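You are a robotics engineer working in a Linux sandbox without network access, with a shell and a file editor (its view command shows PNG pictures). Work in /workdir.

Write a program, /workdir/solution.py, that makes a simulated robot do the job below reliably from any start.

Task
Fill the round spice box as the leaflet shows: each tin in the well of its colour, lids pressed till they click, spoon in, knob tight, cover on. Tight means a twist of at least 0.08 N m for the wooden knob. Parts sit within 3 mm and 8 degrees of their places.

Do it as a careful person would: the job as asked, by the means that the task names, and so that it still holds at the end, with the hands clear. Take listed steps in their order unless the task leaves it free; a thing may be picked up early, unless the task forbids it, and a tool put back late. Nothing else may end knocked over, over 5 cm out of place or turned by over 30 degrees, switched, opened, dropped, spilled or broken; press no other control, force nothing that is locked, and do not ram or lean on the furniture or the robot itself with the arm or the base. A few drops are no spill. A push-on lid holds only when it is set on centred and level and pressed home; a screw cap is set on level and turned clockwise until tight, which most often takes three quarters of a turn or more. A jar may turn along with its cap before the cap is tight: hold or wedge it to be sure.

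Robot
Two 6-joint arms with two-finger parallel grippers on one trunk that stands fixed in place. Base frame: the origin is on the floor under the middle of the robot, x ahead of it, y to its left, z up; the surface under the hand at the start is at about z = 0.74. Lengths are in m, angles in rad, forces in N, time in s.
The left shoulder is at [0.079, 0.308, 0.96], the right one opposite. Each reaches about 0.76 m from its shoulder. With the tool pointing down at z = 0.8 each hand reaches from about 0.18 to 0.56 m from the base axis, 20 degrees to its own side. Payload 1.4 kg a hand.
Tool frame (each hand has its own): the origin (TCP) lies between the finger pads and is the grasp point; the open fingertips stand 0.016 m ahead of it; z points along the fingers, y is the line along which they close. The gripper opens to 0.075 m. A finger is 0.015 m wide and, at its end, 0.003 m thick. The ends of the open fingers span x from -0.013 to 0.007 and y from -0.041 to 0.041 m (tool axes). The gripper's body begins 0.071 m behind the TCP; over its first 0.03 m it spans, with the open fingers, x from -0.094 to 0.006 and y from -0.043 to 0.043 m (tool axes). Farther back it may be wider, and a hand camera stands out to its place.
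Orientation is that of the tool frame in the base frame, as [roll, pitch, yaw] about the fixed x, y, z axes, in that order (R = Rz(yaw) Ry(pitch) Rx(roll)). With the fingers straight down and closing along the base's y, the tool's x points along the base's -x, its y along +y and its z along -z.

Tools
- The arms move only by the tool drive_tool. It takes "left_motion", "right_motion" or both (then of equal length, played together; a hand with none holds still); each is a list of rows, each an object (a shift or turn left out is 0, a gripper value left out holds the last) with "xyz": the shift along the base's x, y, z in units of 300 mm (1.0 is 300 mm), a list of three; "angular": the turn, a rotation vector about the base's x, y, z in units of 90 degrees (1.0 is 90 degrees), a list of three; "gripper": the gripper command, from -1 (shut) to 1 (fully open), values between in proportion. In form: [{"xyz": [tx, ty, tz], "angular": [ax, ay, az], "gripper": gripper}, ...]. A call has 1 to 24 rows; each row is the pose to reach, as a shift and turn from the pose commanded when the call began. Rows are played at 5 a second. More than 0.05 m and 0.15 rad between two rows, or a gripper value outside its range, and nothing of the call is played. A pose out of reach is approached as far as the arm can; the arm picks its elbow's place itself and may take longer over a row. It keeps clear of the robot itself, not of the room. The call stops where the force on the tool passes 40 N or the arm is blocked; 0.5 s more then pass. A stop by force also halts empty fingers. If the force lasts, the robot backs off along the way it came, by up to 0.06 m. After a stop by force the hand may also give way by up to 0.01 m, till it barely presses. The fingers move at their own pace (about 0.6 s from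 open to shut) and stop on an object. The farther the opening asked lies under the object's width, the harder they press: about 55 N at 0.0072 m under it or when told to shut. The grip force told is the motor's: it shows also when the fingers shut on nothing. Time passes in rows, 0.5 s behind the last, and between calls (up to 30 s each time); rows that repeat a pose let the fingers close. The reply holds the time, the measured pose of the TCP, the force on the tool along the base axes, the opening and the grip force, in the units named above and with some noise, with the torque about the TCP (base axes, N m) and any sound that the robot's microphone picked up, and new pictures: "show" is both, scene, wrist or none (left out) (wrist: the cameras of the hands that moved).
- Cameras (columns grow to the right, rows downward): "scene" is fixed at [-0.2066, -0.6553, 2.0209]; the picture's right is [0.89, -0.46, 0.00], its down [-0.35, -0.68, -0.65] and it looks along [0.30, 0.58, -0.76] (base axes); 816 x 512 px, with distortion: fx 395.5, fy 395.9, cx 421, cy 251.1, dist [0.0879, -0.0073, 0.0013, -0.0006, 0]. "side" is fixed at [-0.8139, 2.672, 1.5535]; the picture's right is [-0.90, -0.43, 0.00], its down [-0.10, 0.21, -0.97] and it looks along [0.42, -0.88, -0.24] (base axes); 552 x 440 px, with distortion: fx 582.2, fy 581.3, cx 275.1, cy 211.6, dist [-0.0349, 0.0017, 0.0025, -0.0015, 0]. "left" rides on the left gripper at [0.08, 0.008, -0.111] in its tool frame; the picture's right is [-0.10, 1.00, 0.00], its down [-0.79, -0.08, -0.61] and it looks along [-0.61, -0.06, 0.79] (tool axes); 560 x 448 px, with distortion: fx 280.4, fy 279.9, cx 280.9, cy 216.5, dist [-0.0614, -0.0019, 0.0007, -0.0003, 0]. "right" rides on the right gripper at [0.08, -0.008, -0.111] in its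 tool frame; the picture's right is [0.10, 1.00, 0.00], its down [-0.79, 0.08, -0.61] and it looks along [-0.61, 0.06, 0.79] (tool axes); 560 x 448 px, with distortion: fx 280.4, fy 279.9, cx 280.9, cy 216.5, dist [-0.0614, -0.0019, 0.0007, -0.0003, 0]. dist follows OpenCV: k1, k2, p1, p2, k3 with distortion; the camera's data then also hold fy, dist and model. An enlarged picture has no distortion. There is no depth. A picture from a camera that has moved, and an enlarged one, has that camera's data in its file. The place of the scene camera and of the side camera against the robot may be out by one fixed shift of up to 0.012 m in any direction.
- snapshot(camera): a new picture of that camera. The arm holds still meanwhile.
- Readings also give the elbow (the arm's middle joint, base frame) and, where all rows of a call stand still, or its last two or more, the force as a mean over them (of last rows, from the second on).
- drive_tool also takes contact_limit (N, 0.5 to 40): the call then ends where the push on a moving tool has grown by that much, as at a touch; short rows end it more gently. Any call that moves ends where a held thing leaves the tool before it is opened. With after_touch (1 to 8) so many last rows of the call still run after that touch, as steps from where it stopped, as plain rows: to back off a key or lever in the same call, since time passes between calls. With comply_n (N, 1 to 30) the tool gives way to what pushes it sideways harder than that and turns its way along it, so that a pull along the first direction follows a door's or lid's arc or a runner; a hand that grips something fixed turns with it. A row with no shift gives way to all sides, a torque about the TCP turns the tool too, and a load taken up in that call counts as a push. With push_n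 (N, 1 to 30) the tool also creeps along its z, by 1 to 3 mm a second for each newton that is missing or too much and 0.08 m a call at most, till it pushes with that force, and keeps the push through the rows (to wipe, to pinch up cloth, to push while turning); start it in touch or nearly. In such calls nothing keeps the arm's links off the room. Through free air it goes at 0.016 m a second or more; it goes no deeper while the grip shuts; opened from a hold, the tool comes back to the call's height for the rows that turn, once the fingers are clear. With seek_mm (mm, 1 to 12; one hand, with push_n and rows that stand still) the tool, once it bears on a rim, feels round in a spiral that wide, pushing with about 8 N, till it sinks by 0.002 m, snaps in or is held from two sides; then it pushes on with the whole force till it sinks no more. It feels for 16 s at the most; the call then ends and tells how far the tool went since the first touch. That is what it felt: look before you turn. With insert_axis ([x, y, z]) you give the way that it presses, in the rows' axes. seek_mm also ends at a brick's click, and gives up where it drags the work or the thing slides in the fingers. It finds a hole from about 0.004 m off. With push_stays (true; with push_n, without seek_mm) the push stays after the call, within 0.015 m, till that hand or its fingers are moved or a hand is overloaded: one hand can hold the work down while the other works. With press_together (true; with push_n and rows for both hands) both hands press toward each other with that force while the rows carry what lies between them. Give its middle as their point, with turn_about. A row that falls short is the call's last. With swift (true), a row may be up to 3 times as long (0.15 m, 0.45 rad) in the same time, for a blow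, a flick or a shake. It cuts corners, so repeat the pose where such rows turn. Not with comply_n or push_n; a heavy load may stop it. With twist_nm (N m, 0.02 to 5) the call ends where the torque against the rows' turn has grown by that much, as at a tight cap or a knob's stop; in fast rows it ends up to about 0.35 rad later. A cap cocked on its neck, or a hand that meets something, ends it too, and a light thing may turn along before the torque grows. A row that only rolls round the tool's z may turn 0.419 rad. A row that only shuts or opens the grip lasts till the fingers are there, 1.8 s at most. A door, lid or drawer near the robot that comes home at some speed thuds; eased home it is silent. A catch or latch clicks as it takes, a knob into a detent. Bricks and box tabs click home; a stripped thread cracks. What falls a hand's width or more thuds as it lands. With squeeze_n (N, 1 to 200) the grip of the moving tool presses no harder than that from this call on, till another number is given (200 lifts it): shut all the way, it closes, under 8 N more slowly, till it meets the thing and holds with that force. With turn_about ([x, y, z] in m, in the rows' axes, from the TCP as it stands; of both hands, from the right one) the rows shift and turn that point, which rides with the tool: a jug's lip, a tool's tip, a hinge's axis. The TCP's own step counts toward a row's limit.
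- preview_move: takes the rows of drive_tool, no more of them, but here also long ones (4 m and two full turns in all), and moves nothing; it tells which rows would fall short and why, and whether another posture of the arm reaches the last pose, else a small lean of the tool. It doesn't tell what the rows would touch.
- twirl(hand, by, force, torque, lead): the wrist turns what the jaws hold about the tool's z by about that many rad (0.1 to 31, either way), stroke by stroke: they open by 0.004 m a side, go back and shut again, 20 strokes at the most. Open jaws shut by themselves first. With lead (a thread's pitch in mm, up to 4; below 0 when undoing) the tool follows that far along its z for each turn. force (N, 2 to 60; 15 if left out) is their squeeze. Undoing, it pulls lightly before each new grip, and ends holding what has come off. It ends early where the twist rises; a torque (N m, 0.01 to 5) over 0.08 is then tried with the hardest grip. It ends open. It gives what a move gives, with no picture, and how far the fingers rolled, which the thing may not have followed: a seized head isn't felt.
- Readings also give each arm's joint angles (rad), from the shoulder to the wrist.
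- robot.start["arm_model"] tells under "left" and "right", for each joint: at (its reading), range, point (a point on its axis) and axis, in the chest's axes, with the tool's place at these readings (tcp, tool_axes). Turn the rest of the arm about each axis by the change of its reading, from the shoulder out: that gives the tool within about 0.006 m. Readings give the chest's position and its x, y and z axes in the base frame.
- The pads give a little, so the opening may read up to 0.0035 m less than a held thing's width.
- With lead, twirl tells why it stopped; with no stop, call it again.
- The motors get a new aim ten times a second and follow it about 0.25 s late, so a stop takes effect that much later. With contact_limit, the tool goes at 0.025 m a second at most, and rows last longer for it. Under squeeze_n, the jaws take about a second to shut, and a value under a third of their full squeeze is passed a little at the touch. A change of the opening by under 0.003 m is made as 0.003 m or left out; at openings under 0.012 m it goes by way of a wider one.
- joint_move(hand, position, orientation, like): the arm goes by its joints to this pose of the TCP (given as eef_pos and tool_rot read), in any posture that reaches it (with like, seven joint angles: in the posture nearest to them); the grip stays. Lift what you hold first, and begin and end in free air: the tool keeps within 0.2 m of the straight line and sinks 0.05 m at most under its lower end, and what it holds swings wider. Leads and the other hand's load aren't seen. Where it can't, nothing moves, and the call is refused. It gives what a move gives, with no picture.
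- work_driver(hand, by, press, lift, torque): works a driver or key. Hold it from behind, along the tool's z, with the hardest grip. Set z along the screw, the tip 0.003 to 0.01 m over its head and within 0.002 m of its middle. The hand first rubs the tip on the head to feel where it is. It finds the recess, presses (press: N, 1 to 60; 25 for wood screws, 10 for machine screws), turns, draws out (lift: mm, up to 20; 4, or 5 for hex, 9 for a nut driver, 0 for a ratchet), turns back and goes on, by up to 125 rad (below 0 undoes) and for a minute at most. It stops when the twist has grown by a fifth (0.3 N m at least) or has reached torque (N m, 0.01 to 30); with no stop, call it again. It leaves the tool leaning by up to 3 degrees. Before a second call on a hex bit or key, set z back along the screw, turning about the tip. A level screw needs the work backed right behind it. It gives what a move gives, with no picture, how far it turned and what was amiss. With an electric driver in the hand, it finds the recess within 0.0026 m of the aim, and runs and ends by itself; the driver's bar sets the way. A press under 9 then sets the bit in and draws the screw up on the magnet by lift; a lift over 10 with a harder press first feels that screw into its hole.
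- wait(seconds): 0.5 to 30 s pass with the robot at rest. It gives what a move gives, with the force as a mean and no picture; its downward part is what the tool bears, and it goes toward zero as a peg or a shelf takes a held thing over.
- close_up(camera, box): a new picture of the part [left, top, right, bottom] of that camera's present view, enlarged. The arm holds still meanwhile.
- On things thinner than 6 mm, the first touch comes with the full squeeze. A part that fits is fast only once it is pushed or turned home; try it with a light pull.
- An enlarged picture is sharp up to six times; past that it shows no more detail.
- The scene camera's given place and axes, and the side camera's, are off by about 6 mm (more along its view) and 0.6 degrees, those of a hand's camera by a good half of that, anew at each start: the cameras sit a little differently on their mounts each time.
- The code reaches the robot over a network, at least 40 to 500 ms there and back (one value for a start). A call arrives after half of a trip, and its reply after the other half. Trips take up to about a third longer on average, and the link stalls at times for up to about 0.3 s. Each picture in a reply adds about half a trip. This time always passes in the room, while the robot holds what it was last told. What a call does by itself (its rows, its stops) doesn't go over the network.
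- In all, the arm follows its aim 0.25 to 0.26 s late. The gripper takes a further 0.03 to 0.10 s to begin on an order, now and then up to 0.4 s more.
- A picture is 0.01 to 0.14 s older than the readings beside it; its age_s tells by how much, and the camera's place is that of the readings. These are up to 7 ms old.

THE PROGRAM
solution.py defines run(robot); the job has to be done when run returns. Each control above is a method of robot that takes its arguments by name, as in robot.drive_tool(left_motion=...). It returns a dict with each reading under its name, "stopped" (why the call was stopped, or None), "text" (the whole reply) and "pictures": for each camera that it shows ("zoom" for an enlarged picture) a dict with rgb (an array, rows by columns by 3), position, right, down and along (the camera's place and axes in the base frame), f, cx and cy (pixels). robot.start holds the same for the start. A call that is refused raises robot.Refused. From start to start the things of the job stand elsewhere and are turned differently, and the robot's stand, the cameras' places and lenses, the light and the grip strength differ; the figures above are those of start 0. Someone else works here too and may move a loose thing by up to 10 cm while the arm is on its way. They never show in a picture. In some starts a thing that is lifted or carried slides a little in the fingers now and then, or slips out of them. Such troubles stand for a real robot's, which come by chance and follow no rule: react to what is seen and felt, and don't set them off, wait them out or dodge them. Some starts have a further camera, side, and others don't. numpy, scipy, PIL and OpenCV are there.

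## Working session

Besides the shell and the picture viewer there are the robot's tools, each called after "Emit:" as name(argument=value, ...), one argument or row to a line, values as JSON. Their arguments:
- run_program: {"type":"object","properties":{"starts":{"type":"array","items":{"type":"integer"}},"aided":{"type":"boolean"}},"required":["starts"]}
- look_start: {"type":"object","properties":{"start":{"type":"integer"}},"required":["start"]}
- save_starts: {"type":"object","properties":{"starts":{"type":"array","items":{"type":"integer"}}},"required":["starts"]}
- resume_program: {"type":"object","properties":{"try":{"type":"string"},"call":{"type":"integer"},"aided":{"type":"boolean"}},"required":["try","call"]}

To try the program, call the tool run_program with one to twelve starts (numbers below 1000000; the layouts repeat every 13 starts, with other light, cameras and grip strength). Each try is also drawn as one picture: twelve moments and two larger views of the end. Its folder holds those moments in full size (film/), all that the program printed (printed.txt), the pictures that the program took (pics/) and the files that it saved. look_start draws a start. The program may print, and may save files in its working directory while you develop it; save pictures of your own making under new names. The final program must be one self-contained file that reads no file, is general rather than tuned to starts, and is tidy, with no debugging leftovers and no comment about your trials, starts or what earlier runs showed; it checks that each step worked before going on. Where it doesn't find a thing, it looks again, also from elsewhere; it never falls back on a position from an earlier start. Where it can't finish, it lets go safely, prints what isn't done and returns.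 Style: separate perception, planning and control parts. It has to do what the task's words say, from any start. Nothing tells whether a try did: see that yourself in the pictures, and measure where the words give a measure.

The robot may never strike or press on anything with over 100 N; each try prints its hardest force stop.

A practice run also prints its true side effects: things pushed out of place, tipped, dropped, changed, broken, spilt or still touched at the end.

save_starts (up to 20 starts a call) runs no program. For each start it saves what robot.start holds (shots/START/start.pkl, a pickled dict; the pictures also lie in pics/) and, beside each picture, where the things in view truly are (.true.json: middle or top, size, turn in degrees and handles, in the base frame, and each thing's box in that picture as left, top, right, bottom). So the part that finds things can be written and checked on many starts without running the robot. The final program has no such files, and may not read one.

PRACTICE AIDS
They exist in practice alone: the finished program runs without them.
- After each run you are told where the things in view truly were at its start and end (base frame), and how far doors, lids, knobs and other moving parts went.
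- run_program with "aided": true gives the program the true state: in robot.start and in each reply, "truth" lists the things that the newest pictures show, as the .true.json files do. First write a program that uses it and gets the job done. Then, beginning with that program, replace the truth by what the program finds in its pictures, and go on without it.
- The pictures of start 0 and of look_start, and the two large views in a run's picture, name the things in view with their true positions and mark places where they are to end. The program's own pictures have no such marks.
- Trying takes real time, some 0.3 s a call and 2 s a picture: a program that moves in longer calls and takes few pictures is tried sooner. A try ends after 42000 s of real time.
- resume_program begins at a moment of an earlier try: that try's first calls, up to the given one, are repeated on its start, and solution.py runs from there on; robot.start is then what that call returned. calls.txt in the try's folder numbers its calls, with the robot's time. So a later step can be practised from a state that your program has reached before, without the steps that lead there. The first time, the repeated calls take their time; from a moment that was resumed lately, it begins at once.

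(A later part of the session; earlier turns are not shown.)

View /workdir/v/a.png

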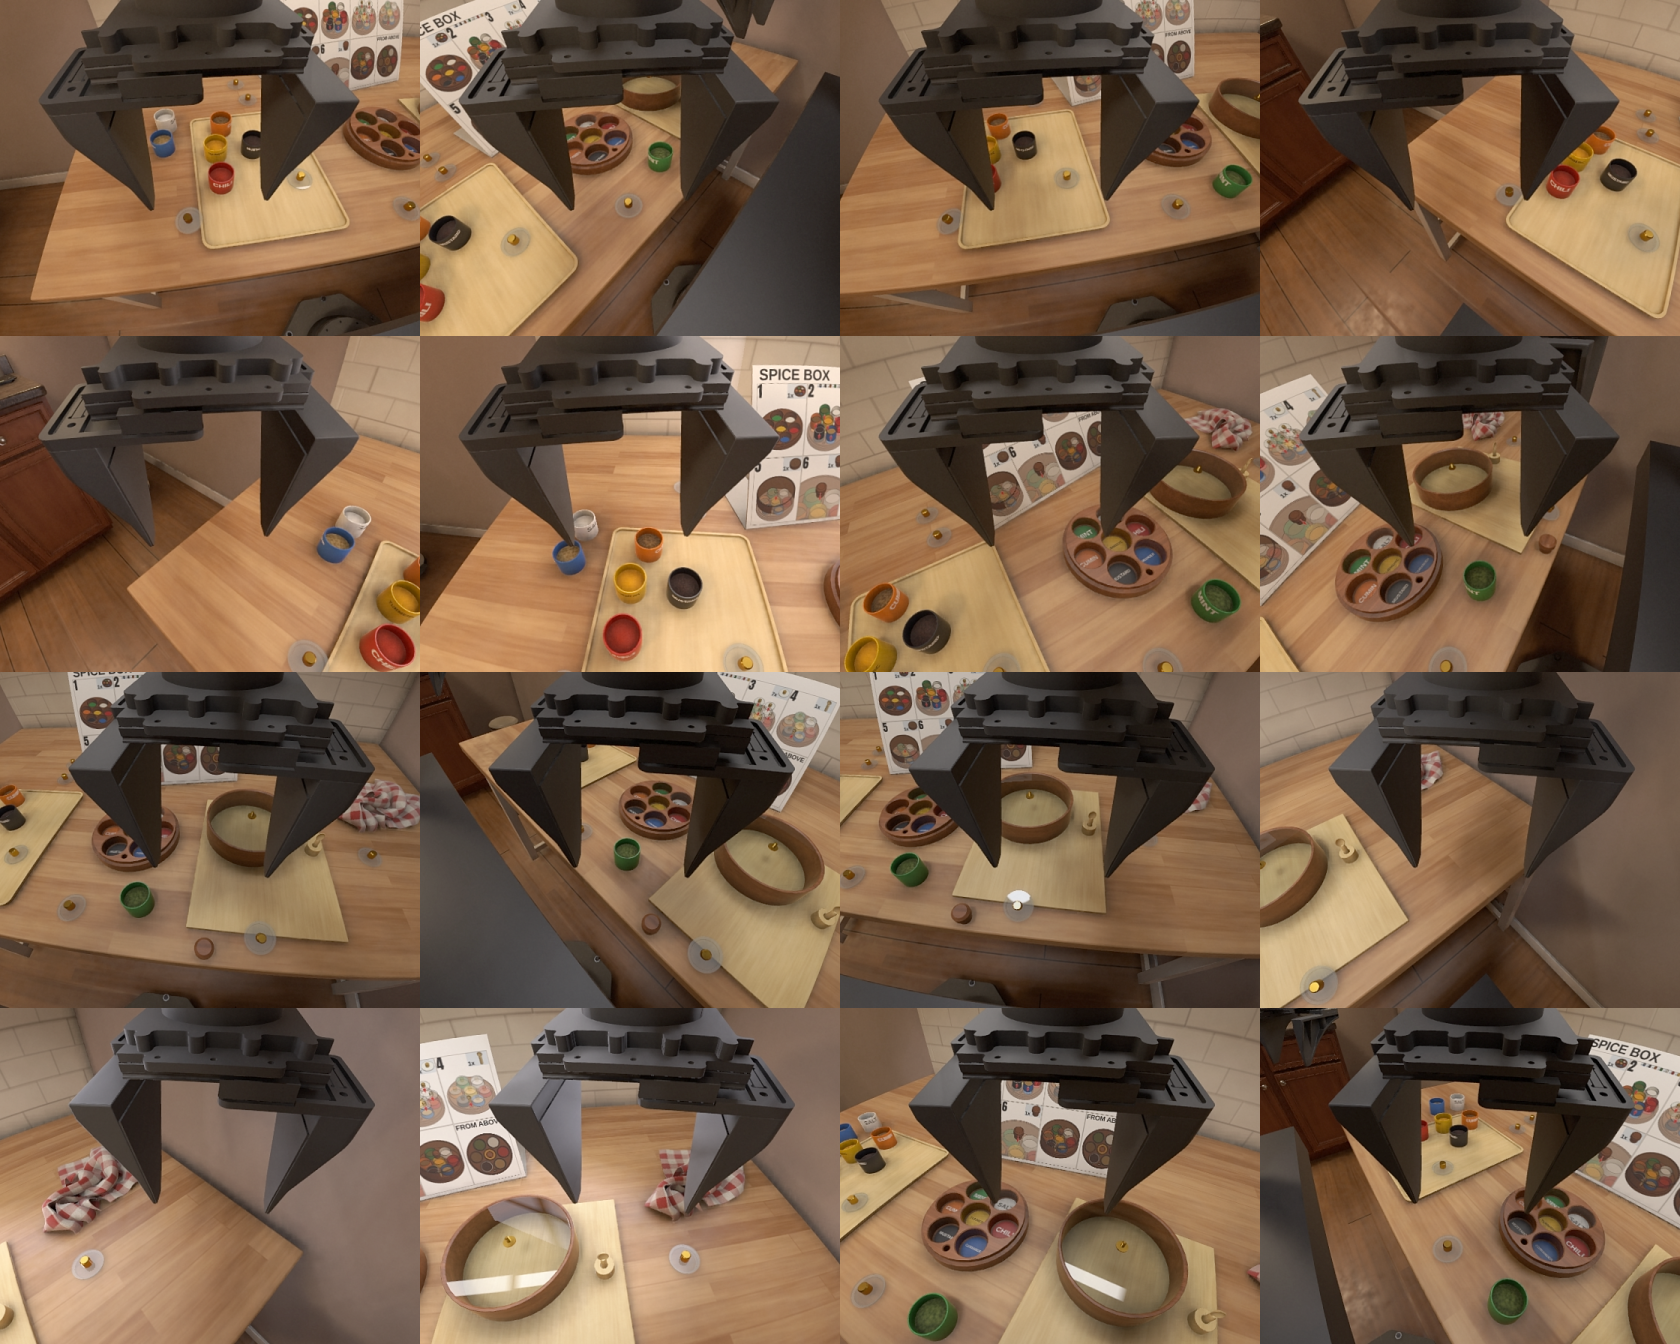

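```bash
cd /workdir && ls -la . src dev runs | head -80 && wc -l src/*.py && cat src/00_head.py src/10_shapes.py
```

```text
.:
total 80
drwxr-xr-x  9 agent agent  4096 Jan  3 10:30 .
drwxr-xr-x 22 root  root   4096 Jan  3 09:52 ..
drwxr-xr-x  2 agent agent  4096 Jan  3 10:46 dev
drwxr-xr-x  2 agent agent  4096 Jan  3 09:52 pics
drwxr-xr-x 14 agent agent  4096 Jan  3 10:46 runs
drwxr-xr-x 15 agent agent  4096 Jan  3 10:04 shots
-rw-r--r--  1 agent agent 44573 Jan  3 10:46 solution.py
drwxr-xr-x  2 agent agent  4096 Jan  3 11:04 src
drwxr-xr-x  3 agent agent  4096 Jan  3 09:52 start0
drwxr-xr-x  2 agent agent  4096 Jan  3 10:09 v

dev:
total 260
drwxr-xr-x 2 agent agent   4096 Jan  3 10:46 .
drwxr-xr-x 9 agent agent   4096 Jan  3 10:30 ..
-rw-r--r-- 1 agent agent    687 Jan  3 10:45 aimlog.py
-rw-r--r-- 1 agent agent   2041 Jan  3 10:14 base.py
-rw-r--r-- 1 agent agent   2190 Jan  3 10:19 boxfit.py
-rw-r--r-- 1 agent agent    565 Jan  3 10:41 build.py
-rw-r--r-- 1 agent agent   1840 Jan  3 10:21 cal.py
-rw-r--r-- 1 agent agent   1365 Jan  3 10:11 chain.py
-rw-r--r-- 1 agent agent   3303 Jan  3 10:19 ev.py
-rw-r--r-- 1 agent agent   1509 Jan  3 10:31 fing.py
-rw-r--r-- 1 agent agent   1321 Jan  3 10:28 fric.py
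-rw-r--r-- 1 agent agent   1596 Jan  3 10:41 hook.py
-rw-r--r-- 1 agent agent   1147 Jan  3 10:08 kin.py
-rw-r--r-- 1 agent agent    513 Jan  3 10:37 lib.py
-rw-r--r-- 1 agent agent   1036 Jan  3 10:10 map.py
-rw-r--r-- 1 agent agent   3612 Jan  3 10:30 meas.py
-rw-r--r-- 1 agent agent    604 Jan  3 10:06 mont.py
-rw-r--r-- 1 agent agent 174754 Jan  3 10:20 plant.pkl
-rw-r--r-- 1 agent agent   1390 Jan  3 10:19 plant.py
-rw-r--r-- 1 agent agent   2219 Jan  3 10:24 stiff.py
-rw-r--r-- 1 agent agent   1852 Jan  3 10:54 vis.py
-rw-r--r-- 1 agent agent   1449 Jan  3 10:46 x_dither.py
-rw-r--r-- 1 agent agent   1182 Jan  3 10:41 x_survey.py

runs:
total 56
drwxr-xr-x 14 agent agent 4096 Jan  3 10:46 .
drwxr-xr-x  9 agent agent 4096 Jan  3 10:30 ..
drwxr-xr-x  4 agent agent 4096 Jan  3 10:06 002_start0
drwxr-xr-x  4 agent agent 4096 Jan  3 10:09 003_start0
drwxr-xr-x  3 agent agent 4096 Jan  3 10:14 004_start0
drwxr-xr-x  4 agent agent 4096 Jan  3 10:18 005_start0
drwxr-xr-x  4 agent agent 4096 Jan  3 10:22 006_start0
drwxr-xr-x  4 agent agent 4096 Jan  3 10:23 007_start0
drwxr-xr-x  4 agent agent 4096 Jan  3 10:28 008_start0
drwxr-xr-x  4 agent agent 4096 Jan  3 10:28 008_start2
drwxr-xr-x  4 agent agent 4096 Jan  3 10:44 009_start0
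drwxr-xr-x  4 agent agent 4096 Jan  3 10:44 009_start10
drwxr-xr-x  4 agent agent 4096 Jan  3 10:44 009_start8
drwxr-xr-x  4 agent agent 4096 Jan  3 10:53 010_start0

src:
total 64
drwxr-xr-x 2 agent agent  4096 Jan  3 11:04 .
drwxr-xr-x 9 agent agent  4096 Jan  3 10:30 ..
-rw-r--r-- 1 agent agent  2827 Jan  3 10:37 00_head.py
-rw-r--r-- 1 agent agent  9734 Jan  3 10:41 10_shapes.py
-rw-r--r-- 1 agent agent 12554 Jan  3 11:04 20_fit.py
-rw-r--r-- 1 agent agent  1558 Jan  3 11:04 22_find.py
-rw-r--r-- 1 agent agent  7248 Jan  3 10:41 30_plan.py
-rw-r--r-- 1 agent agent 10097 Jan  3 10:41 40_arm.py
  100 src/00_head.py
  210 src/10_shapes.py
  265 src/20_fit.py
   33 src/22_find.py
  162 src/30_plan.py
  211 src/40_arm.py
  981 total
"""Fill the round spice box: tins, lids, spoon, knob, cover.

The file has four parts.  Geometry holds the known shapes of the parts and of the robot.
Perception finds those shapes in the hand cameras' pictures.  Planning chooses hands, grasps
and paths.  Control moves the soft arms, and does and checks each step of the job.
"""
import math
from dataclasses import dataclass
from functools import cache, cached_property
from itertools import product

import cv2
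import numpy as np
from scipy.optimize import least_squares, linear_sum_assignment
from scipy.spatial import ConvexHull
from scipy.spatial.transform import Rotation

MM = 0.001
DEG = np.pi / 180
UP = np.array([0.0, 0.0, 1.0])


# ======================================================================================
# Geometry
# ======================================================================================

def turn(vector):
    """Rotation matrix of a rotation vector."""
    return cv2.Rodrigues(np.array(vector, float))[0]


def turn_of(matrix):
    """Rotation vector of a rotation matrix."""
    return Rotation.from_matrix(matrix).as_rotvec()


def turn_between(a, b):
    """Shortest rotation vector that takes the unit vector a to b."""
    axis = np.cross(a, b)
    return axis / max(np.linalg.norm(axis), 1e-12) * np.arctan2(np.linalg.norm(axis), a @ b)


def wrap(angle):
    return (angle + np.pi) % (2 * np.pi) - np.pi


def heading(vector):
    return np.arctan2(vector[1], vector[0])


def level(angle):
    """Horizontal unit vector of that heading."""
    return np.array([np.cos(angle), np.sin(angle), 0.0])


def apart(a, b):
    """Horizontal distance."""
    return np.hypot(a[0] - b[0], a[1] - b[1])


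class Pose:
    """A rigid frame with origin p and axes R."""

    def __init__(self, p=(0.0, 0.0, 0.0), R=np.eye(3)):
        self.p, self.R = np.array(p, float), np.array(R, float)

    def __matmul__(self, other):
        return Pose(self.p + self.R @ other.p, self.R @ other.R)

    def inverse(self):
        return Pose(-self.p @ self.R, self.R.T)

    def place(self, points):
        return np.asarray(points) @ self.R.T + self.p

    def local(self, points):
        return (np.asarray(points) - self.p) @ self.R

    def moved(self, shift, rotation=(0.0, 0.0, 0.0)):
        """Shifted, and turned about its own origin."""
        return Pose(self.p + shift, turn(rotation) @ self.R)

    def raised(self, height):
        return Pose(self.p + height * UP, self.R)

    def toward(self, other, share):
        return self.moved(share * (other.p - self.p), share * turn_of(other.R @ self.R.T))

    @property
    def axis(self):
        return self.R[:, 2]

    @property
    def lean(self):
        return np.arccos(np.clip(self.R[2, 2], -1, 1))

    @property
    def yaw(self):
        return heading(self.R[:, 0])


def table(rows, columns):
    """Rows of lengths in mm as an array in m."""
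    return np.array(rows, float).reshape(-1, columns) * MM


class Shape:
    """A kind of part, in a frame at the middle of its foot with z up.  Lengths are given in mm.

    solids, clear: opaque and clear tubes (x, y, inner radius, outer radius, bottom, top)
    rings: level circles that show as edges (x, y, radius, z)
    walls: upright cylinders whose sides show as edges (x, y, radius, bottom, top)
    discs: upright circles in the x-z plane (radius, z)
    """

    def __init__(self, name, solids, rings, walls=(), clear=(), discs=(), has_yaw=False):
        self.name, self.has_yaw = name, has_yaw
        self.solids = table(solids, 6)
        self.bulk = np.vstack([self.solids, table(clear, 6)])
        self.rings, self.walls, self.discs = table(rings, 4), table(walls, 5), table(discs, 2)
        self.radius = np.max(np.hypot(*self.bulk[:, :2].T) + self.bulk[:, 3])
        self.height = self.bulk[:, 5].max()

    def edges(self, eye, spacing):
        """Points on the edges as seen from eye, and the edges' directions there."""
        points, along = [], []
        circles = [((x, y, z), r, np.eye(3)[:2]) for x, y, r, z in self.rings]
        circles += [((0, 0, z), r, np.eye(3)[::2]) for r, z in self.discs]
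        for centre, radius, axes in circles:
            count = max(12, int(2 * np.pi * radius / spacing))
            angle = 2 * np.pi * np.arange(count) / count
            points.append(centre + radius * np.c_[np.cos(angle), np.sin(angle)] @ axes)
            along.append(np.c_[-np.sin(angle), np.cos(angle)] @ axes)
        for x, y, radius, bottom, top in self.walls:
            to_eye = eye - (x, y, 0)
            spread = np.arccos(min(1.0, radius / max(np.hypot(*to_eye[:2]), 1e-6)))
            count = max(2, int((top - bottom) / spacing))
            heights = bottom + (top - bottom) * (np.arange(count) + 0.5) / count
            for side in (-1, 1) if spread > 0.3 else ():
                foot = (x, y, 0) + radius * level(heading(to_eye) + side * spread)
                points.append(foot + heights[:, None] * UP)
                along.append(np.tile(UP, (count, 1)))
        return np.vstack(points), np.vstack(along)

    @cached_property
    def skin(self):
        """Points on the outside, for checks of clearance."""
        points = []
        for x, y, _, radius, bottom, top in self.bulk:
            angle = np.linspace(0, 2 * np.pi, int(8 + radius / (1.5 * MM)), endpoint=False)
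            points += [np.c_[x + radius * np.cos(angle), y + radius * np.sin(angle), z + 0 * angle]
                       for z in (bottom, top)]
        return np.vstack(points)


WELLS = [(0.0, 0.0)] + [tuple(58 * level(a * DEG)[:2]) for a in range(30, 360, 60)]
SPOON_HOLE = (-75.4, 0.0)

BOX = Shape(
    "box",
    solids=[(0, 0, 0, 95, 0, 7), (0, 0, 84, 95, 0, 22.5), (0, 0, 85, 88.5, 0, 30)]
    + [(*w, 25.7, 32, 0, 28.7) for w in WELLS] + [(*w, 27, 31, 0, 30) for w in WELLS],
    rings=[(0, 0, 95, 0.5), (0, 0, 95, 22.5), (0, 0, 88.5, 29), (*SPOON_HOLE, 5, 29),
           (*SPOON_HOLE, 6.2, 30)]
    + [(*w, r, z) for w in WELLS for r, z in ((25.7, 28.7), (27, 30), (22.8, 7.2))],
    walls=[(0, 0, 95, 0, 22)], has_yaw=True)
TIN = Shape(
    "tin",
    solids=[(0, 0, 23.3, 25, 0, 42), (0, 0, 0, 24, 0, 28)],
    rings=[(0, 0, 24.9, 41.7), (0, 0, 23.3, 41.8), (0, 0, 24.8, 0.3)],
    walls=[(0, 0, 25, 1, 41)])
LID = Shape(
    "lid",
    solids=[(0, 0, 0, 7.5, 7, 22)], clear=[(0, 0, 0, 25.5, 0, 7)],
    rings=[(0, 0, 25.5, 7), (0, 0, 25.5, 4.5), (0, 0, 7.5, 7), (0, 0, 7.5, 20.5), (0, 0, 6, 22)],
    walls=[(0, 0, 7.5, 7, 20.5)])
KNOB = Shape(
    "knob",
    solids=[(0, 0, 0, 11.8, 0, 16), (0, 0, 0, 15, 15.5, 26), (0, 0, 0, 11, 26, 30)],
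    rings=[(0, 0, 11.8, 0), (0, 0, 15, 15.5), (0, 0, 15, 26), (0, 0, 11, 30)],
    walls=[(0, 0, 11.8, 0, 15), (0, 0, 15, 15.5, 26)])
COVER = Shape(
    "cover",
    solids=[(0, 0, 89.5, 95, 0, 62), (0, 0, 0, 9, 49, 51), (0, 0, 0, 3, 49, 62)],
    clear=[(0, 0, 0, 90, 46, 49)],
    rings=[(0, 0, 95, 0.3), (0, 0, 95, 61.5), (0, 0, 89.5, 61.5), (0, 0, 9, 51), (0, 0, 9, 49),
           (0, 0, 3, 51), (0, 0, 2.2, 62)],
    walls=[(0, 0, 95, 0, 61), (0, 0, 3, 51, 61)])
HOLDER = Shape(
    "spoon holder",
    solids=[(0, 0, 5.5, 15, 0, 20)],
    rings=[(0, 0, 15, 0), (0, 0, 14.8, 19.8), (0, 0, 5.5, 20)],
    walls=[(0, 0, 15, 0, 20)])
SPOON = Shape(
    "spoon",
    solids=[(0, 0, 0, 4.5, 0, 41)], clear=[(0, 0, 0, 8, 43, 59)],
    rings=[(0, 0, 4.2, 0.3)], walls=[(0, 0, 4.5, 1, 40)], discs=[(8, 51)], has_yaw=True)


@dataclass(eq=False)
class Thing:
    """A part and where it is believed to be."""
    shape: Shape
    pose: Pose
    name: str = ""
    colour: np.ndarray = None
    seat: "Thing" = None        # what it has been fitted to

    def __str__(self):
        return self.name or self.shape.name

    def tubes(self, rows):
        """The given tubes of its shape where they stand, taken as upright."""
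        bottom = self.pose.place(rows[:, [0, 1, 4]])
        top = self.pose.place(rows[:, [0, 1, 5]])
        return np.c_[(bottom[:, :2] + top[:, :2]) / 2, rows[:, 2:4], bottom[:, 2], top[:, 2]]


# The gripper, in the tool frame.  A finger is given by cuts across it: z, x of its far edge, and
# its thickness; its edge on the camera's side is straight.
FINGER_FRONT = 6.5 * MM
FINGER_CUTS = table([(16, -6, 2.7), (-12, -30, 7.4), (-30, -46, 15), (-42, -62, 21), (-53, -94, 27),
                     (-71, -94, 30)], 3)
FINGER_OUTLINE = table([(6.5, 14.9, -30), (6.5, 7.4, -12.2), (6, 2.7, 15.6), (6, 0, 15.6),
                        (-5.6, -0.15, 15.3), (-27, 0.3, -9.6)], 3)
PALM = table([(-94, 6, -43, 43, -95, -71), (-72, -14, -30, 30, -200, -95)], 6)
CAMERA_ARM = table([(-14, 70, -14, 14, -119, -107), (66, 92, -20, 20, -126, -99)], 6)
LENS = np.array([0.081, 0.0, -0.111])
OPEN = 75 * MM
DOWN = np.diag([-1.0, 1.0, -1.0])


def finger_corners(width, side, cuts):
    return np.array([(x, side * (width / 2 + y), z) for z, far, thick in cuts
                     for x in (FINGER_FRONT, far) for y in (0, thick)])


@cache
def gripper_hulls(width):
    """The gripper as convex pieces, each as the planes that bound it."""
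    pieces = [finger_corners(width, side, cuts) for side in (-1, 1)
              for cuts in (FINGER_CUTS[:2], FINGER_CUTS[1:4], FINGER_CUTS[3:])]
    pieces += [list(product(*block.reshape(3, 2))) for block in PALM]
    return [np.unique(ConvexHull(piece).equations.round(6), axis=0) for piece in pieces]


@cache
def gripper_skin(width):
    """Points on the gripper's outside: those of the fingertips, and those of the rest."""
    points = []
    for z in np.r_[16:-10:-4, -14:-72:-8] * MM:
        far, thick = (np.interp(-z, -FINGER_CUTS[:, 0], FINGER_CUTS[:, k]) for k in (1, 2))
        for x in np.linspace(far, FINGER_FRONT, 5 if z > -10 * MM else 8):
            points += [(x, side * (width / 2 + y), z) for side in (-1, 1) for y in (0, thick)]
    for block in np.vstack([PALM, CAMERA_ARM]):
        points += product(*(np.linspace(a, b, 2 + int((b - a) / (25 * MM)))
                            for a, b in block.reshape(3, 2)))
    return np.array(points)


# The arms.  Joints: heading, shoulder, elbow, wrist pitch, wrist yaw, roll.
ARM_BASE = {"left": np.array([0.06, 0.3, 0.96]), "right": np.array([0.06, -0.3, 0.96])}
SHOULDER, UPPER_ARM, FOREARM, WRIST, ELBOW_CRANK = 0.02, 0.264, 0.2523, 0.0741, 0.2402
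TCP_FROM_WRIST = np.array([0.044, 0.0, 0.166])
JOINT_LOW = np.array([-2.5, -1.536, ELBOW_CRANK, -1.536, -1.536, -2.059])
JOINT_HIGH = np.array([2.5, 2.059, 3.054, 1.536, 1.536, 2.059])
JOINT_RESERVE = np.array([5, 5, 17, 5, 5, 6]) * DEG
STAND_FRONT, STAND_SIDE, STAND_TOP = 0.156, 0.445, 0.855
COUNTER = 0.74


def arm_chain(hand, q):
    """A point on each joint's axis, the axes, and the pose of the tool."""
    out, side = level(q[0]), level(q[0] + np.pi / 2)
    points = [ARM_BASE[hand], ARM_BASE[hand] + SHOULDER * out]
    pitch = q[1] + q[2] + q[3]
    for length, angle in ((UPPER_ARM, q[1]), (FOREARM, q[1] + q[2] - ELBOW_CRANK), (WRIST, pitch)):
        points.append(points[-1] + length * (np.sin(angle) * out + np.cos(angle) * UP))
    wrist = turn(pitch * side) @ turn(q[0] * UP)
    R = wrist @ turn((q[4], 0, 0)) @ turn(q[5] * UP)
    return (np.array(points + points[-1:]), np.array([UP, side, side, side, wrist[:, 0], R[:, 2]]),
            Pose(points[-1] + R @ TCP_FROM_WRIST, R))


def forward(hand, q):
    return arm_chain(hand, q)[2]


def jacobian(hand, q, point):
    """Shift of a point that rides with the tool, and its turn, for each joint."""
    points, axes, _ = arm_chain(hand, q)
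    return np.vstack([np.cross(axes, point - points).T, axes.T])


def inverse(hand, pose):
    """Joint angles for a tool pose; beyond the reach, those of the stretched arm."""
    x, y, z = pose.p - pose.R @ TCP_FROM_WRIST - ARM_BASE[hand]
    course = math.atan2(y, x)
    out = math.cos(course) * pose.R[0] + math.sin(course) * pose.R[1]
    side = math.cos(course) * pose.R[1] - math.sin(course) * pose.R[0]
    pitch = math.atan2(out[2], pose.R[2, 2]) % (2 * np.pi)
    r = math.hypot(x, y) - SHOULDER - WRIST * math.sin(pitch)
    z -= WRIST * math.cos(pitch)
    cosine = (r * r + z * z - UPPER_ARM ** 2 - FOREARM ** 2) / (2 * UPPER_ARM * FOREARM)
    bend = math.acos(max(-1.0, min(1.0, cosine)))
    shoulder = math.atan2(r, z) - math.atan2(FOREARM * math.sin(bend),
                                             UPPER_ARM + FOREARM * math.cos(bend))
    elbow = bend + ELBOW_CRANK
    return np.array([course, shoulder, elbow, pitch - shoulder - elbow,
                     -math.asin(max(-1.0, min(1.0, side[2]))), math.atan2(side[0], side[1])])
```

```bash
cd /workdir && cat src/20_fit.py src/22_find.py
```

```text
# ======================================================================================
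# Perception
# ======================================================================================

class View:
    """A picture, with the pose of its camera (x right, y down, z along)."""

    def __init__(self, picture, pose, tool=None, width=OPEN):
        self.rgb, self.pose, self.tool, self.width = picture["rgb"], pose, tool, width
        self.focal = np.array([picture["f"], picture.get("fy", picture["f"])])
        self.centre = np.array([picture["cx"], picture["cy"]])
        self.lens = np.array(picture.get("dist", np.zeros(5)), float)
        self.size = np.array(self.rgb.shape[1::-1])
        self.blurred = {}

    def pixels(self, points):
        seen = self.pose.local(points).astype(np.asarray(points).dtype)
        depth = np.maximum(seen[..., 2], 1e-3)
        x, y = seen[..., 0] / depth, seen[..., 1] / depth
        if self.lens.any():
            k1, k2, p1, p2, _ = self.lens.tolist()
            r2 = np.minimum(x * x + y * y, 2.5)
            gain = 1 + r2 * (k1 + k2 * r2) + 2 * p1 * y + 2 * p2 * x
            x, y = x * gain + p2 * r2, y * gain + p1 * r2
        (fx, fy), (cx, cy) = self.focal.tolist(), self.centre.tolist()
        return np.stack([x * fx + cx, y * fy + cy], -1)

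    def inside(self, points, border=4):
        pixels = self.pixels(points)
        return np.all((pixels > border) & (pixels < self.size - 1 - border), -1)

    def scale(self, point):
        """Pixels per metre at that point."""
        return self.focal[0] / max(self.pose.local(point)[2], 0.03)

    def shows(self, points, others=()):
        """Which points are in the picture, and hidden neither by the gripper nor by others."""
        shown = self.inside(points)
        if others:
            tubes = np.vstack([thing.tubes(thing.shape.solids) for thing in others])
            shown &= ~behind_tubes(points, self.pose.p, tubes, 0.0)
        if self.tool is not None:
            shown &= ~behind_hulls(self.tool.local(points), self.tool.local(self.pose.p),
                                   gripper_hulls(round(self.width, 3)))
        return shown

    def rays(self, pixels):
        optics = np.array([[self.focal[0], 0, self.centre[0]], [0, self.focal[1], self.centre[1]],
                           [0, 0, 1]])
        flat = cv2.undistortPoints(np.reshape(pixels, (-1, 1, 2)).astype(float), optics, self.lens)
        return np.c_[flat[:, 0], np.ones(len(flat))] @ self.pose.R.T

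    @cached_property
    def gripper_mask(self):
        """The pixels that show the gripper."""
        columns, rows = self.size // 4
        pixels = np.stack(np.meshgrid(np.arange(columns), np.arange(rows)), -1) * 4 + 1.5
        eye = self.tool.local(self.pose.p)
        hidden = behind_hulls(eye + self.rays(pixels) @ self.tool.R, eye,
                              gripper_hulls(round(self.width, 3)), 1.2 * MM)
        return cv2.resize(hidden.reshape(rows, columns).astype(np.uint8), tuple(self.size)) > 0

    def colours(self, points):
        return sample(cv2.GaussianBlur(self.rgb, (0, 0), 1.0), self.pixels(points)[None])[0] + 1.0

    @cached_property
    def tone(self):
        """The picture on a scale where the grain is about even."""
        return cv2.GaussianBlur(16 * np.sqrt(self.rgb.astype(np.float32) + 4), (0, 0), 0.8)

    @cached_property
    def slopes(self):
        smooth = cv2.GaussianBlur(self.tone, (0, 0), 0.6)
        gx, gy = (cv2.Sobel(smooth, -1, *order, scale=1 / 8) for order in ((1, 0), (0, 1)))
        return (gx * gx - gy * gy).sum(2), 2 * (gx * gy).sum(2)

    @cached_property
    def grain(self):
        """The slope of tone that a plain surface shows."""
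        return max(0.3, float(np.sqrt(np.percentile(np.hypot(*self.slopes), 40))))

    def edge_map(self, blur):
        """Edges of even strength, as harmonics of their direction, blurred by so many pixels."""
        if not self.blurred:
            power = np.hypot(*self.slopes) + 1e-9
            weight = power / (cv2.dilate(power, np.ones((5, 5))) + (2.5 * self.grain) ** 2)
            if self.tool is not None:
                weight *= ~self.gripper_mask
            self.blurred[0] = weight[..., None] * harmonics(*(s / power for s in self.slopes))
        if blur not in self.blurred:
            self.blurred[blur] = cv2.GaussianBlur(self.blurred[0], (0, 0), blur) * math.hypot(1, blur)
        return self.blurred[blur]


def harmonics(cos2, sin2):
    return np.stack([cos2, sin2, 0.8 * (cos2 * cos2 - sin2 * sin2), 1.6 * cos2 * sin2], -1)


def sample(image, pixels):
    return cv2.remap(image, np.asarray(pixels, np.float32), None, cv2.INTER_LINEAR)


def behind_tubes(points, eye, tubes, slack):
    """Which points are hidden from the eye by upright tubes, these made thinner by slack."""
    ray = (eye - points)[:, None]
    start = points[:, None, :2] - tubes[:, :2]
    rise = np.where(np.abs(ray[..., 2]) < 1e-9, 1e-9, ray[..., 2])
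    ends = [(z - points[:, 2:]) / rise for z in (tubes[:, 4] + slack, tubes[:, 5] - slack)]
    run = (ray[..., :2] ** 2).sum(-1) + 1e-12
    nearest = -(start * ray[..., :2]).sum(-1) / run
    miss = (start ** 2).sum(-1) - nearest ** 2 * run
    outer = np.sqrt(np.maximum((tubes[:, 3] - slack) ** 2 - miss, 0) / run)
    inner = np.sqrt(np.maximum((tubes[:, 2] + slack) ** 2 * (tubes[:, 2] > 0) - miss, 0) / run)
    enter = np.maximum(np.maximum(np.minimum(*ends), nearest - outer), 0)
    leave = np.minimum(np.minimum(np.maximum(*ends), nearest + outer), 1)
    return ((enter < leave) & ((enter < nearest - inner) | (leave > nearest + inner))).any(1)


def behind_hulls(points, eye, hulls, margin=0.7 * MM):
    """Which points are hidden from the eye by convex bodies, these grown by the margin."""
    hidden = np.zeros(len(points), bool)
    for planes in hulls:
        rate = (eye - points) @ planes[:, :3].T + 1e-12
        crossing = (margin - planes[:, 3] - points @ planes[:, :3].T) / rate
        hidden |= (np.where(rate < 0, crossing, 0).max(1).clip(0)
                   < np.where(rate > 0, crossing, 1).min(1))
    return hidden


def outline(view, shape, pose, others=(), pitch=6):
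    """The edges of a shape that the view shows: points so many pixels apart, and directions."""
    eye = pose.local(view.pose.p)
    points, along = shape.edges(eye, pitch / view.scale(pose.p))
    keep = ~behind_tubes(points, eye, shape.solids, 0.35 * MM)
    points, along = pose.place(points[keep]), along[keep] @ pose.R.T
    keep = view.shows(points, others)
    return points[keep], along[keep]


def edge_normals(view, points, along):
    step = view.pixels(points + 1e-4 * along) - view.pixels(points)
    step /= np.linalg.norm(step, axis=1, keepdims=True) + 1e-12
    return np.c_[step[:, 1], -step[:, 0]]


def support(view, placings, normals, blur):
    """How well each placing (a set of points) of an outline lies on the picture's edges."""
    wanted = harmonics(normals[:, 0] ** 2 - normals[:, 1] ** 2, 2 * normals[:, 0] * normals[:, 1])
    found = sample(view.edge_map(blur), view.pixels(placings.astype(np.float32)))
    return found.reshape(len(found), -1) @ wanted.astype(np.float32).ravel() / len(normals)


def nearest_edges(view, points, normals, span):
    """How far along its normal each point is from an edge (pixels), and how clear that edge is."""
    steps = np.arange(-span - 1.5, span + 1.6, 0.5)
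    across = view.pixels(points)[:, None] + steps[:, None] * normals[:, None]
    beside = np.c_[-normals[:, 1], normals[:, 0]][:, None]
    profile = sum(sample(view.tone, across + k * beside) for k in (-3, -1.5, 0, 1.5, 3)) / 5
    slope = np.linalg.norm(profile[:, 3:-1] - profile[:, 1:-3], axis=2)
    before, here, after = slope[:, :-2], slope[:, 1:-1], slope[:, 2:]
    place = steps[3:-3] + 0.25 * (before - after) / np.minimum(before - 2 * here + after, -1e-6)
    clear = ((here >= before) & (here > after)) * here ** 2 / (here ** 2 + (2 * view.grain) ** 2)
    best = np.arange(len(points)), np.argmax(clear / (1 + (steps[3:-3] / span) ** 2), 1)
    return np.clip(place[best], -span, span), clear[best]


def leeway(shift, rotation=0.0, axes=np.eye(3)):
    """How far a pose may be off (one standard deviation) along and about the given axes."""
    spread = np.zeros((6, 6))
    spread[:3, :3], spread[3:, 3:] = axes * shift, axes * rotation
    return spread


@dataclass
class Fit:
    pose: Pose
    match: float        # share of the outline that lies on edges
    count: int          # points of the outline that are in view
    error: np.ndarray   # standard deviation of the position


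def fit_outline(view, edges_at, guess, spread, pivot):
    """The pose near the guess whose outline, edges_at(pose), best fits the picture."""
    random = np.random.default_rng(0)

    def posed(u):
        step = spread @ u
        return Pose(pivot + step[:3] + turn(step[3:]) @ (guess.p - pivot), turn(step[3:]) @ guess.R)

    def linear(u):
        """The outline at u, its normals, and how its points move with u in space and in pixels."""
        points, along = edges_at(posed(u))
        if len(points) < 12:
            raise Unseen
        normals = edge_normals(view, points, along)
        lever = points - pivot - spread[:3] @ u
        moves = spread[:3].T[:, None] + np.cross(spread[3:].T[:, None], lever)
        rates = ((view.pixels(points + 0.01 * moves) - view.pixels(points)) * normals).sum(-1).T
        return points, normals, moves, 100 * rates

    def search():
        """A cloud of poses, narrowed down on ever sharper edge maps."""
        best, cloud = np.zeros(6), None
        for blur in (8, 4, 2, 1):
            points, normals, moves, rates = linear(best)
            strength, modes = np.linalg.eigh(rates.T @ rates / len(rates))
            if cloud is None and math.sqrt(strength[-1]) < blur / 2 and blur > 1:
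                continue
            some = random.permutation(len(points))[:200]
            stride = modes / np.sqrt(strength / (0.8 * blur) ** 2 + 3)
            for _ in range(2):
                if cloud is None:
                    trial = 1.4 * random.normal(size=(2500, 6))
                else:
                    trial = np.vstack([cloud, np.repeat(cloud, 14, 0)
                                       + random.normal(size=(14 * len(cloud), 6)) @ stride.T])
                placings = points[some] + np.tensordot(trial - best, moves[:, some], 1)
                score = support(view, placings, normals[some], blur) - 0.004 * (trial ** 2).sum(1)
                cloud = trial[np.argsort(-score)[:50]]
            best = cloud[0]
        return best

    try:
        u = search()
        for span in (3, 2, 1.5):
            points, normals, _, rates = linear(u)
            offset, clear = nearest_edges(view, points, normals, span)
            step = np.zeros(6)
            for width in (span, 0.6 * span, 0.9):
                weight = clear / (1 + ((offset - rates @ step) / width) ** 2) ** 2
                normal = rates.T @ (rates * weight[:, None]) + np.eye(6)
                step = np.linalg.solve(normal, rates.T @ (weight * offset) - u)
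            u = u + step
    except Unseen:
        return Fit(guess, 0.0, 0, np.full(3, np.inf))
    match = np.mean(clear * (np.abs(offset - rates @ step) < 1.0))
    error = np.sqrt(np.diag(spread @ np.linalg.inv(normal) @ spread.T)[:3])
    return Fit(posed(u), match, len(points), error)


class Unseen(Exception):
    """Too little of an outline is in view."""


def fit_shape(view, shape, guess, spread, others=()):
    if not shape.has_yaw:
        spread = spread.copy()
        spread[3:] -= np.outer(guess.axis, guess.axis @ spread[3:])
    return fit_outline(view, lambda pose: outline(view, shape, pose, others), guess, spread,
                       guess.place(shape.height / 2 * UP))


def fit_fingers(view, width):
    """Where the open fingers are, in a view whose own frame is the tool's."""
    points, along = [], []
    for a, b in zip(FINGER_OUTLINE, FINGER_OUTLINE[1:]):
        length = np.linalg.norm(b - a)
        shares = np.linspace(0.15, 0.85, 4 + int(length / (1.5 * MM)))[:, None]
        for mirror in ((1, 1, 1), (1, -1, 1)):
            points.append((a + shares * (b - a) + (0, width / 2, 0)) * mirror)
            along.append(np.tile((b - a) / length * mirror, (len(shares), 1)))
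    points, along = np.vstack(points), np.vstack(along)
    return fit_outline(view, lambda pose: (pose.place(points), along), Pose(),
                       leeway(3.5 * MM, 0.15 * DEG), np.zeros(3))

SEARCHED = np.array([[0.12, -0.8], [0.92, 0.8]])   # corners of the part of the counter in reach


def grid(low, high, pitch, z=0.0):
    x, y = np.meshgrid(*(np.arange(a + pitch / 2, b, pitch) for a, b in zip(low, high)))
    return np.c_[x.ravel(), y.ravel(), np.full(x.size, z)]


def scan(view, shape, floor, blur=1, yaw=0.0, area=SEARCHED):
    """Places where the view may show that shape standing upright, as (score, pose), best first."""
    tile = 0.08
    places, scores = [], []
    for centre in grid(*area, tile, floor):
        scale = view.scale(centre)
        if scale < 400 or not view.inside(centre, -0.7 * tile * scale):
            continue
        pose = Pose(centre, turn(yaw * UP))
        eye = pose.local(view.pose.p)
        points, along = shape.edges(eye, max(3 / scale, shape.radius / 6))
        keep = ~behind_tubes(points, eye, shape.solids, 0.35 * MM)
        points, along = pose.place(points[keep]), along[keep] @ pose.R.T
        shifts = grid((-tile / 2,) * 2, (tile / 2,) * 2, min(4 * MM * blur, 1.7 * blur / scale))
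        places.append(centre + shifts)
        scores.append(support(view, points + shifts[:, None], edge_normals(view, points, along), blur))
    found = []
    if places:
        places, scores = np.vstack(places), np.concatenate(scores)
        while len(found) < 14 and scores.max() > 0:
            best = scores.argmax()
            found.append((scores[best], Pose(places[best], turn(yaw * UP))))
            scores[apart(places.T, places[best]) < max(shape.radius, 0.02)] = 0
    return found
```

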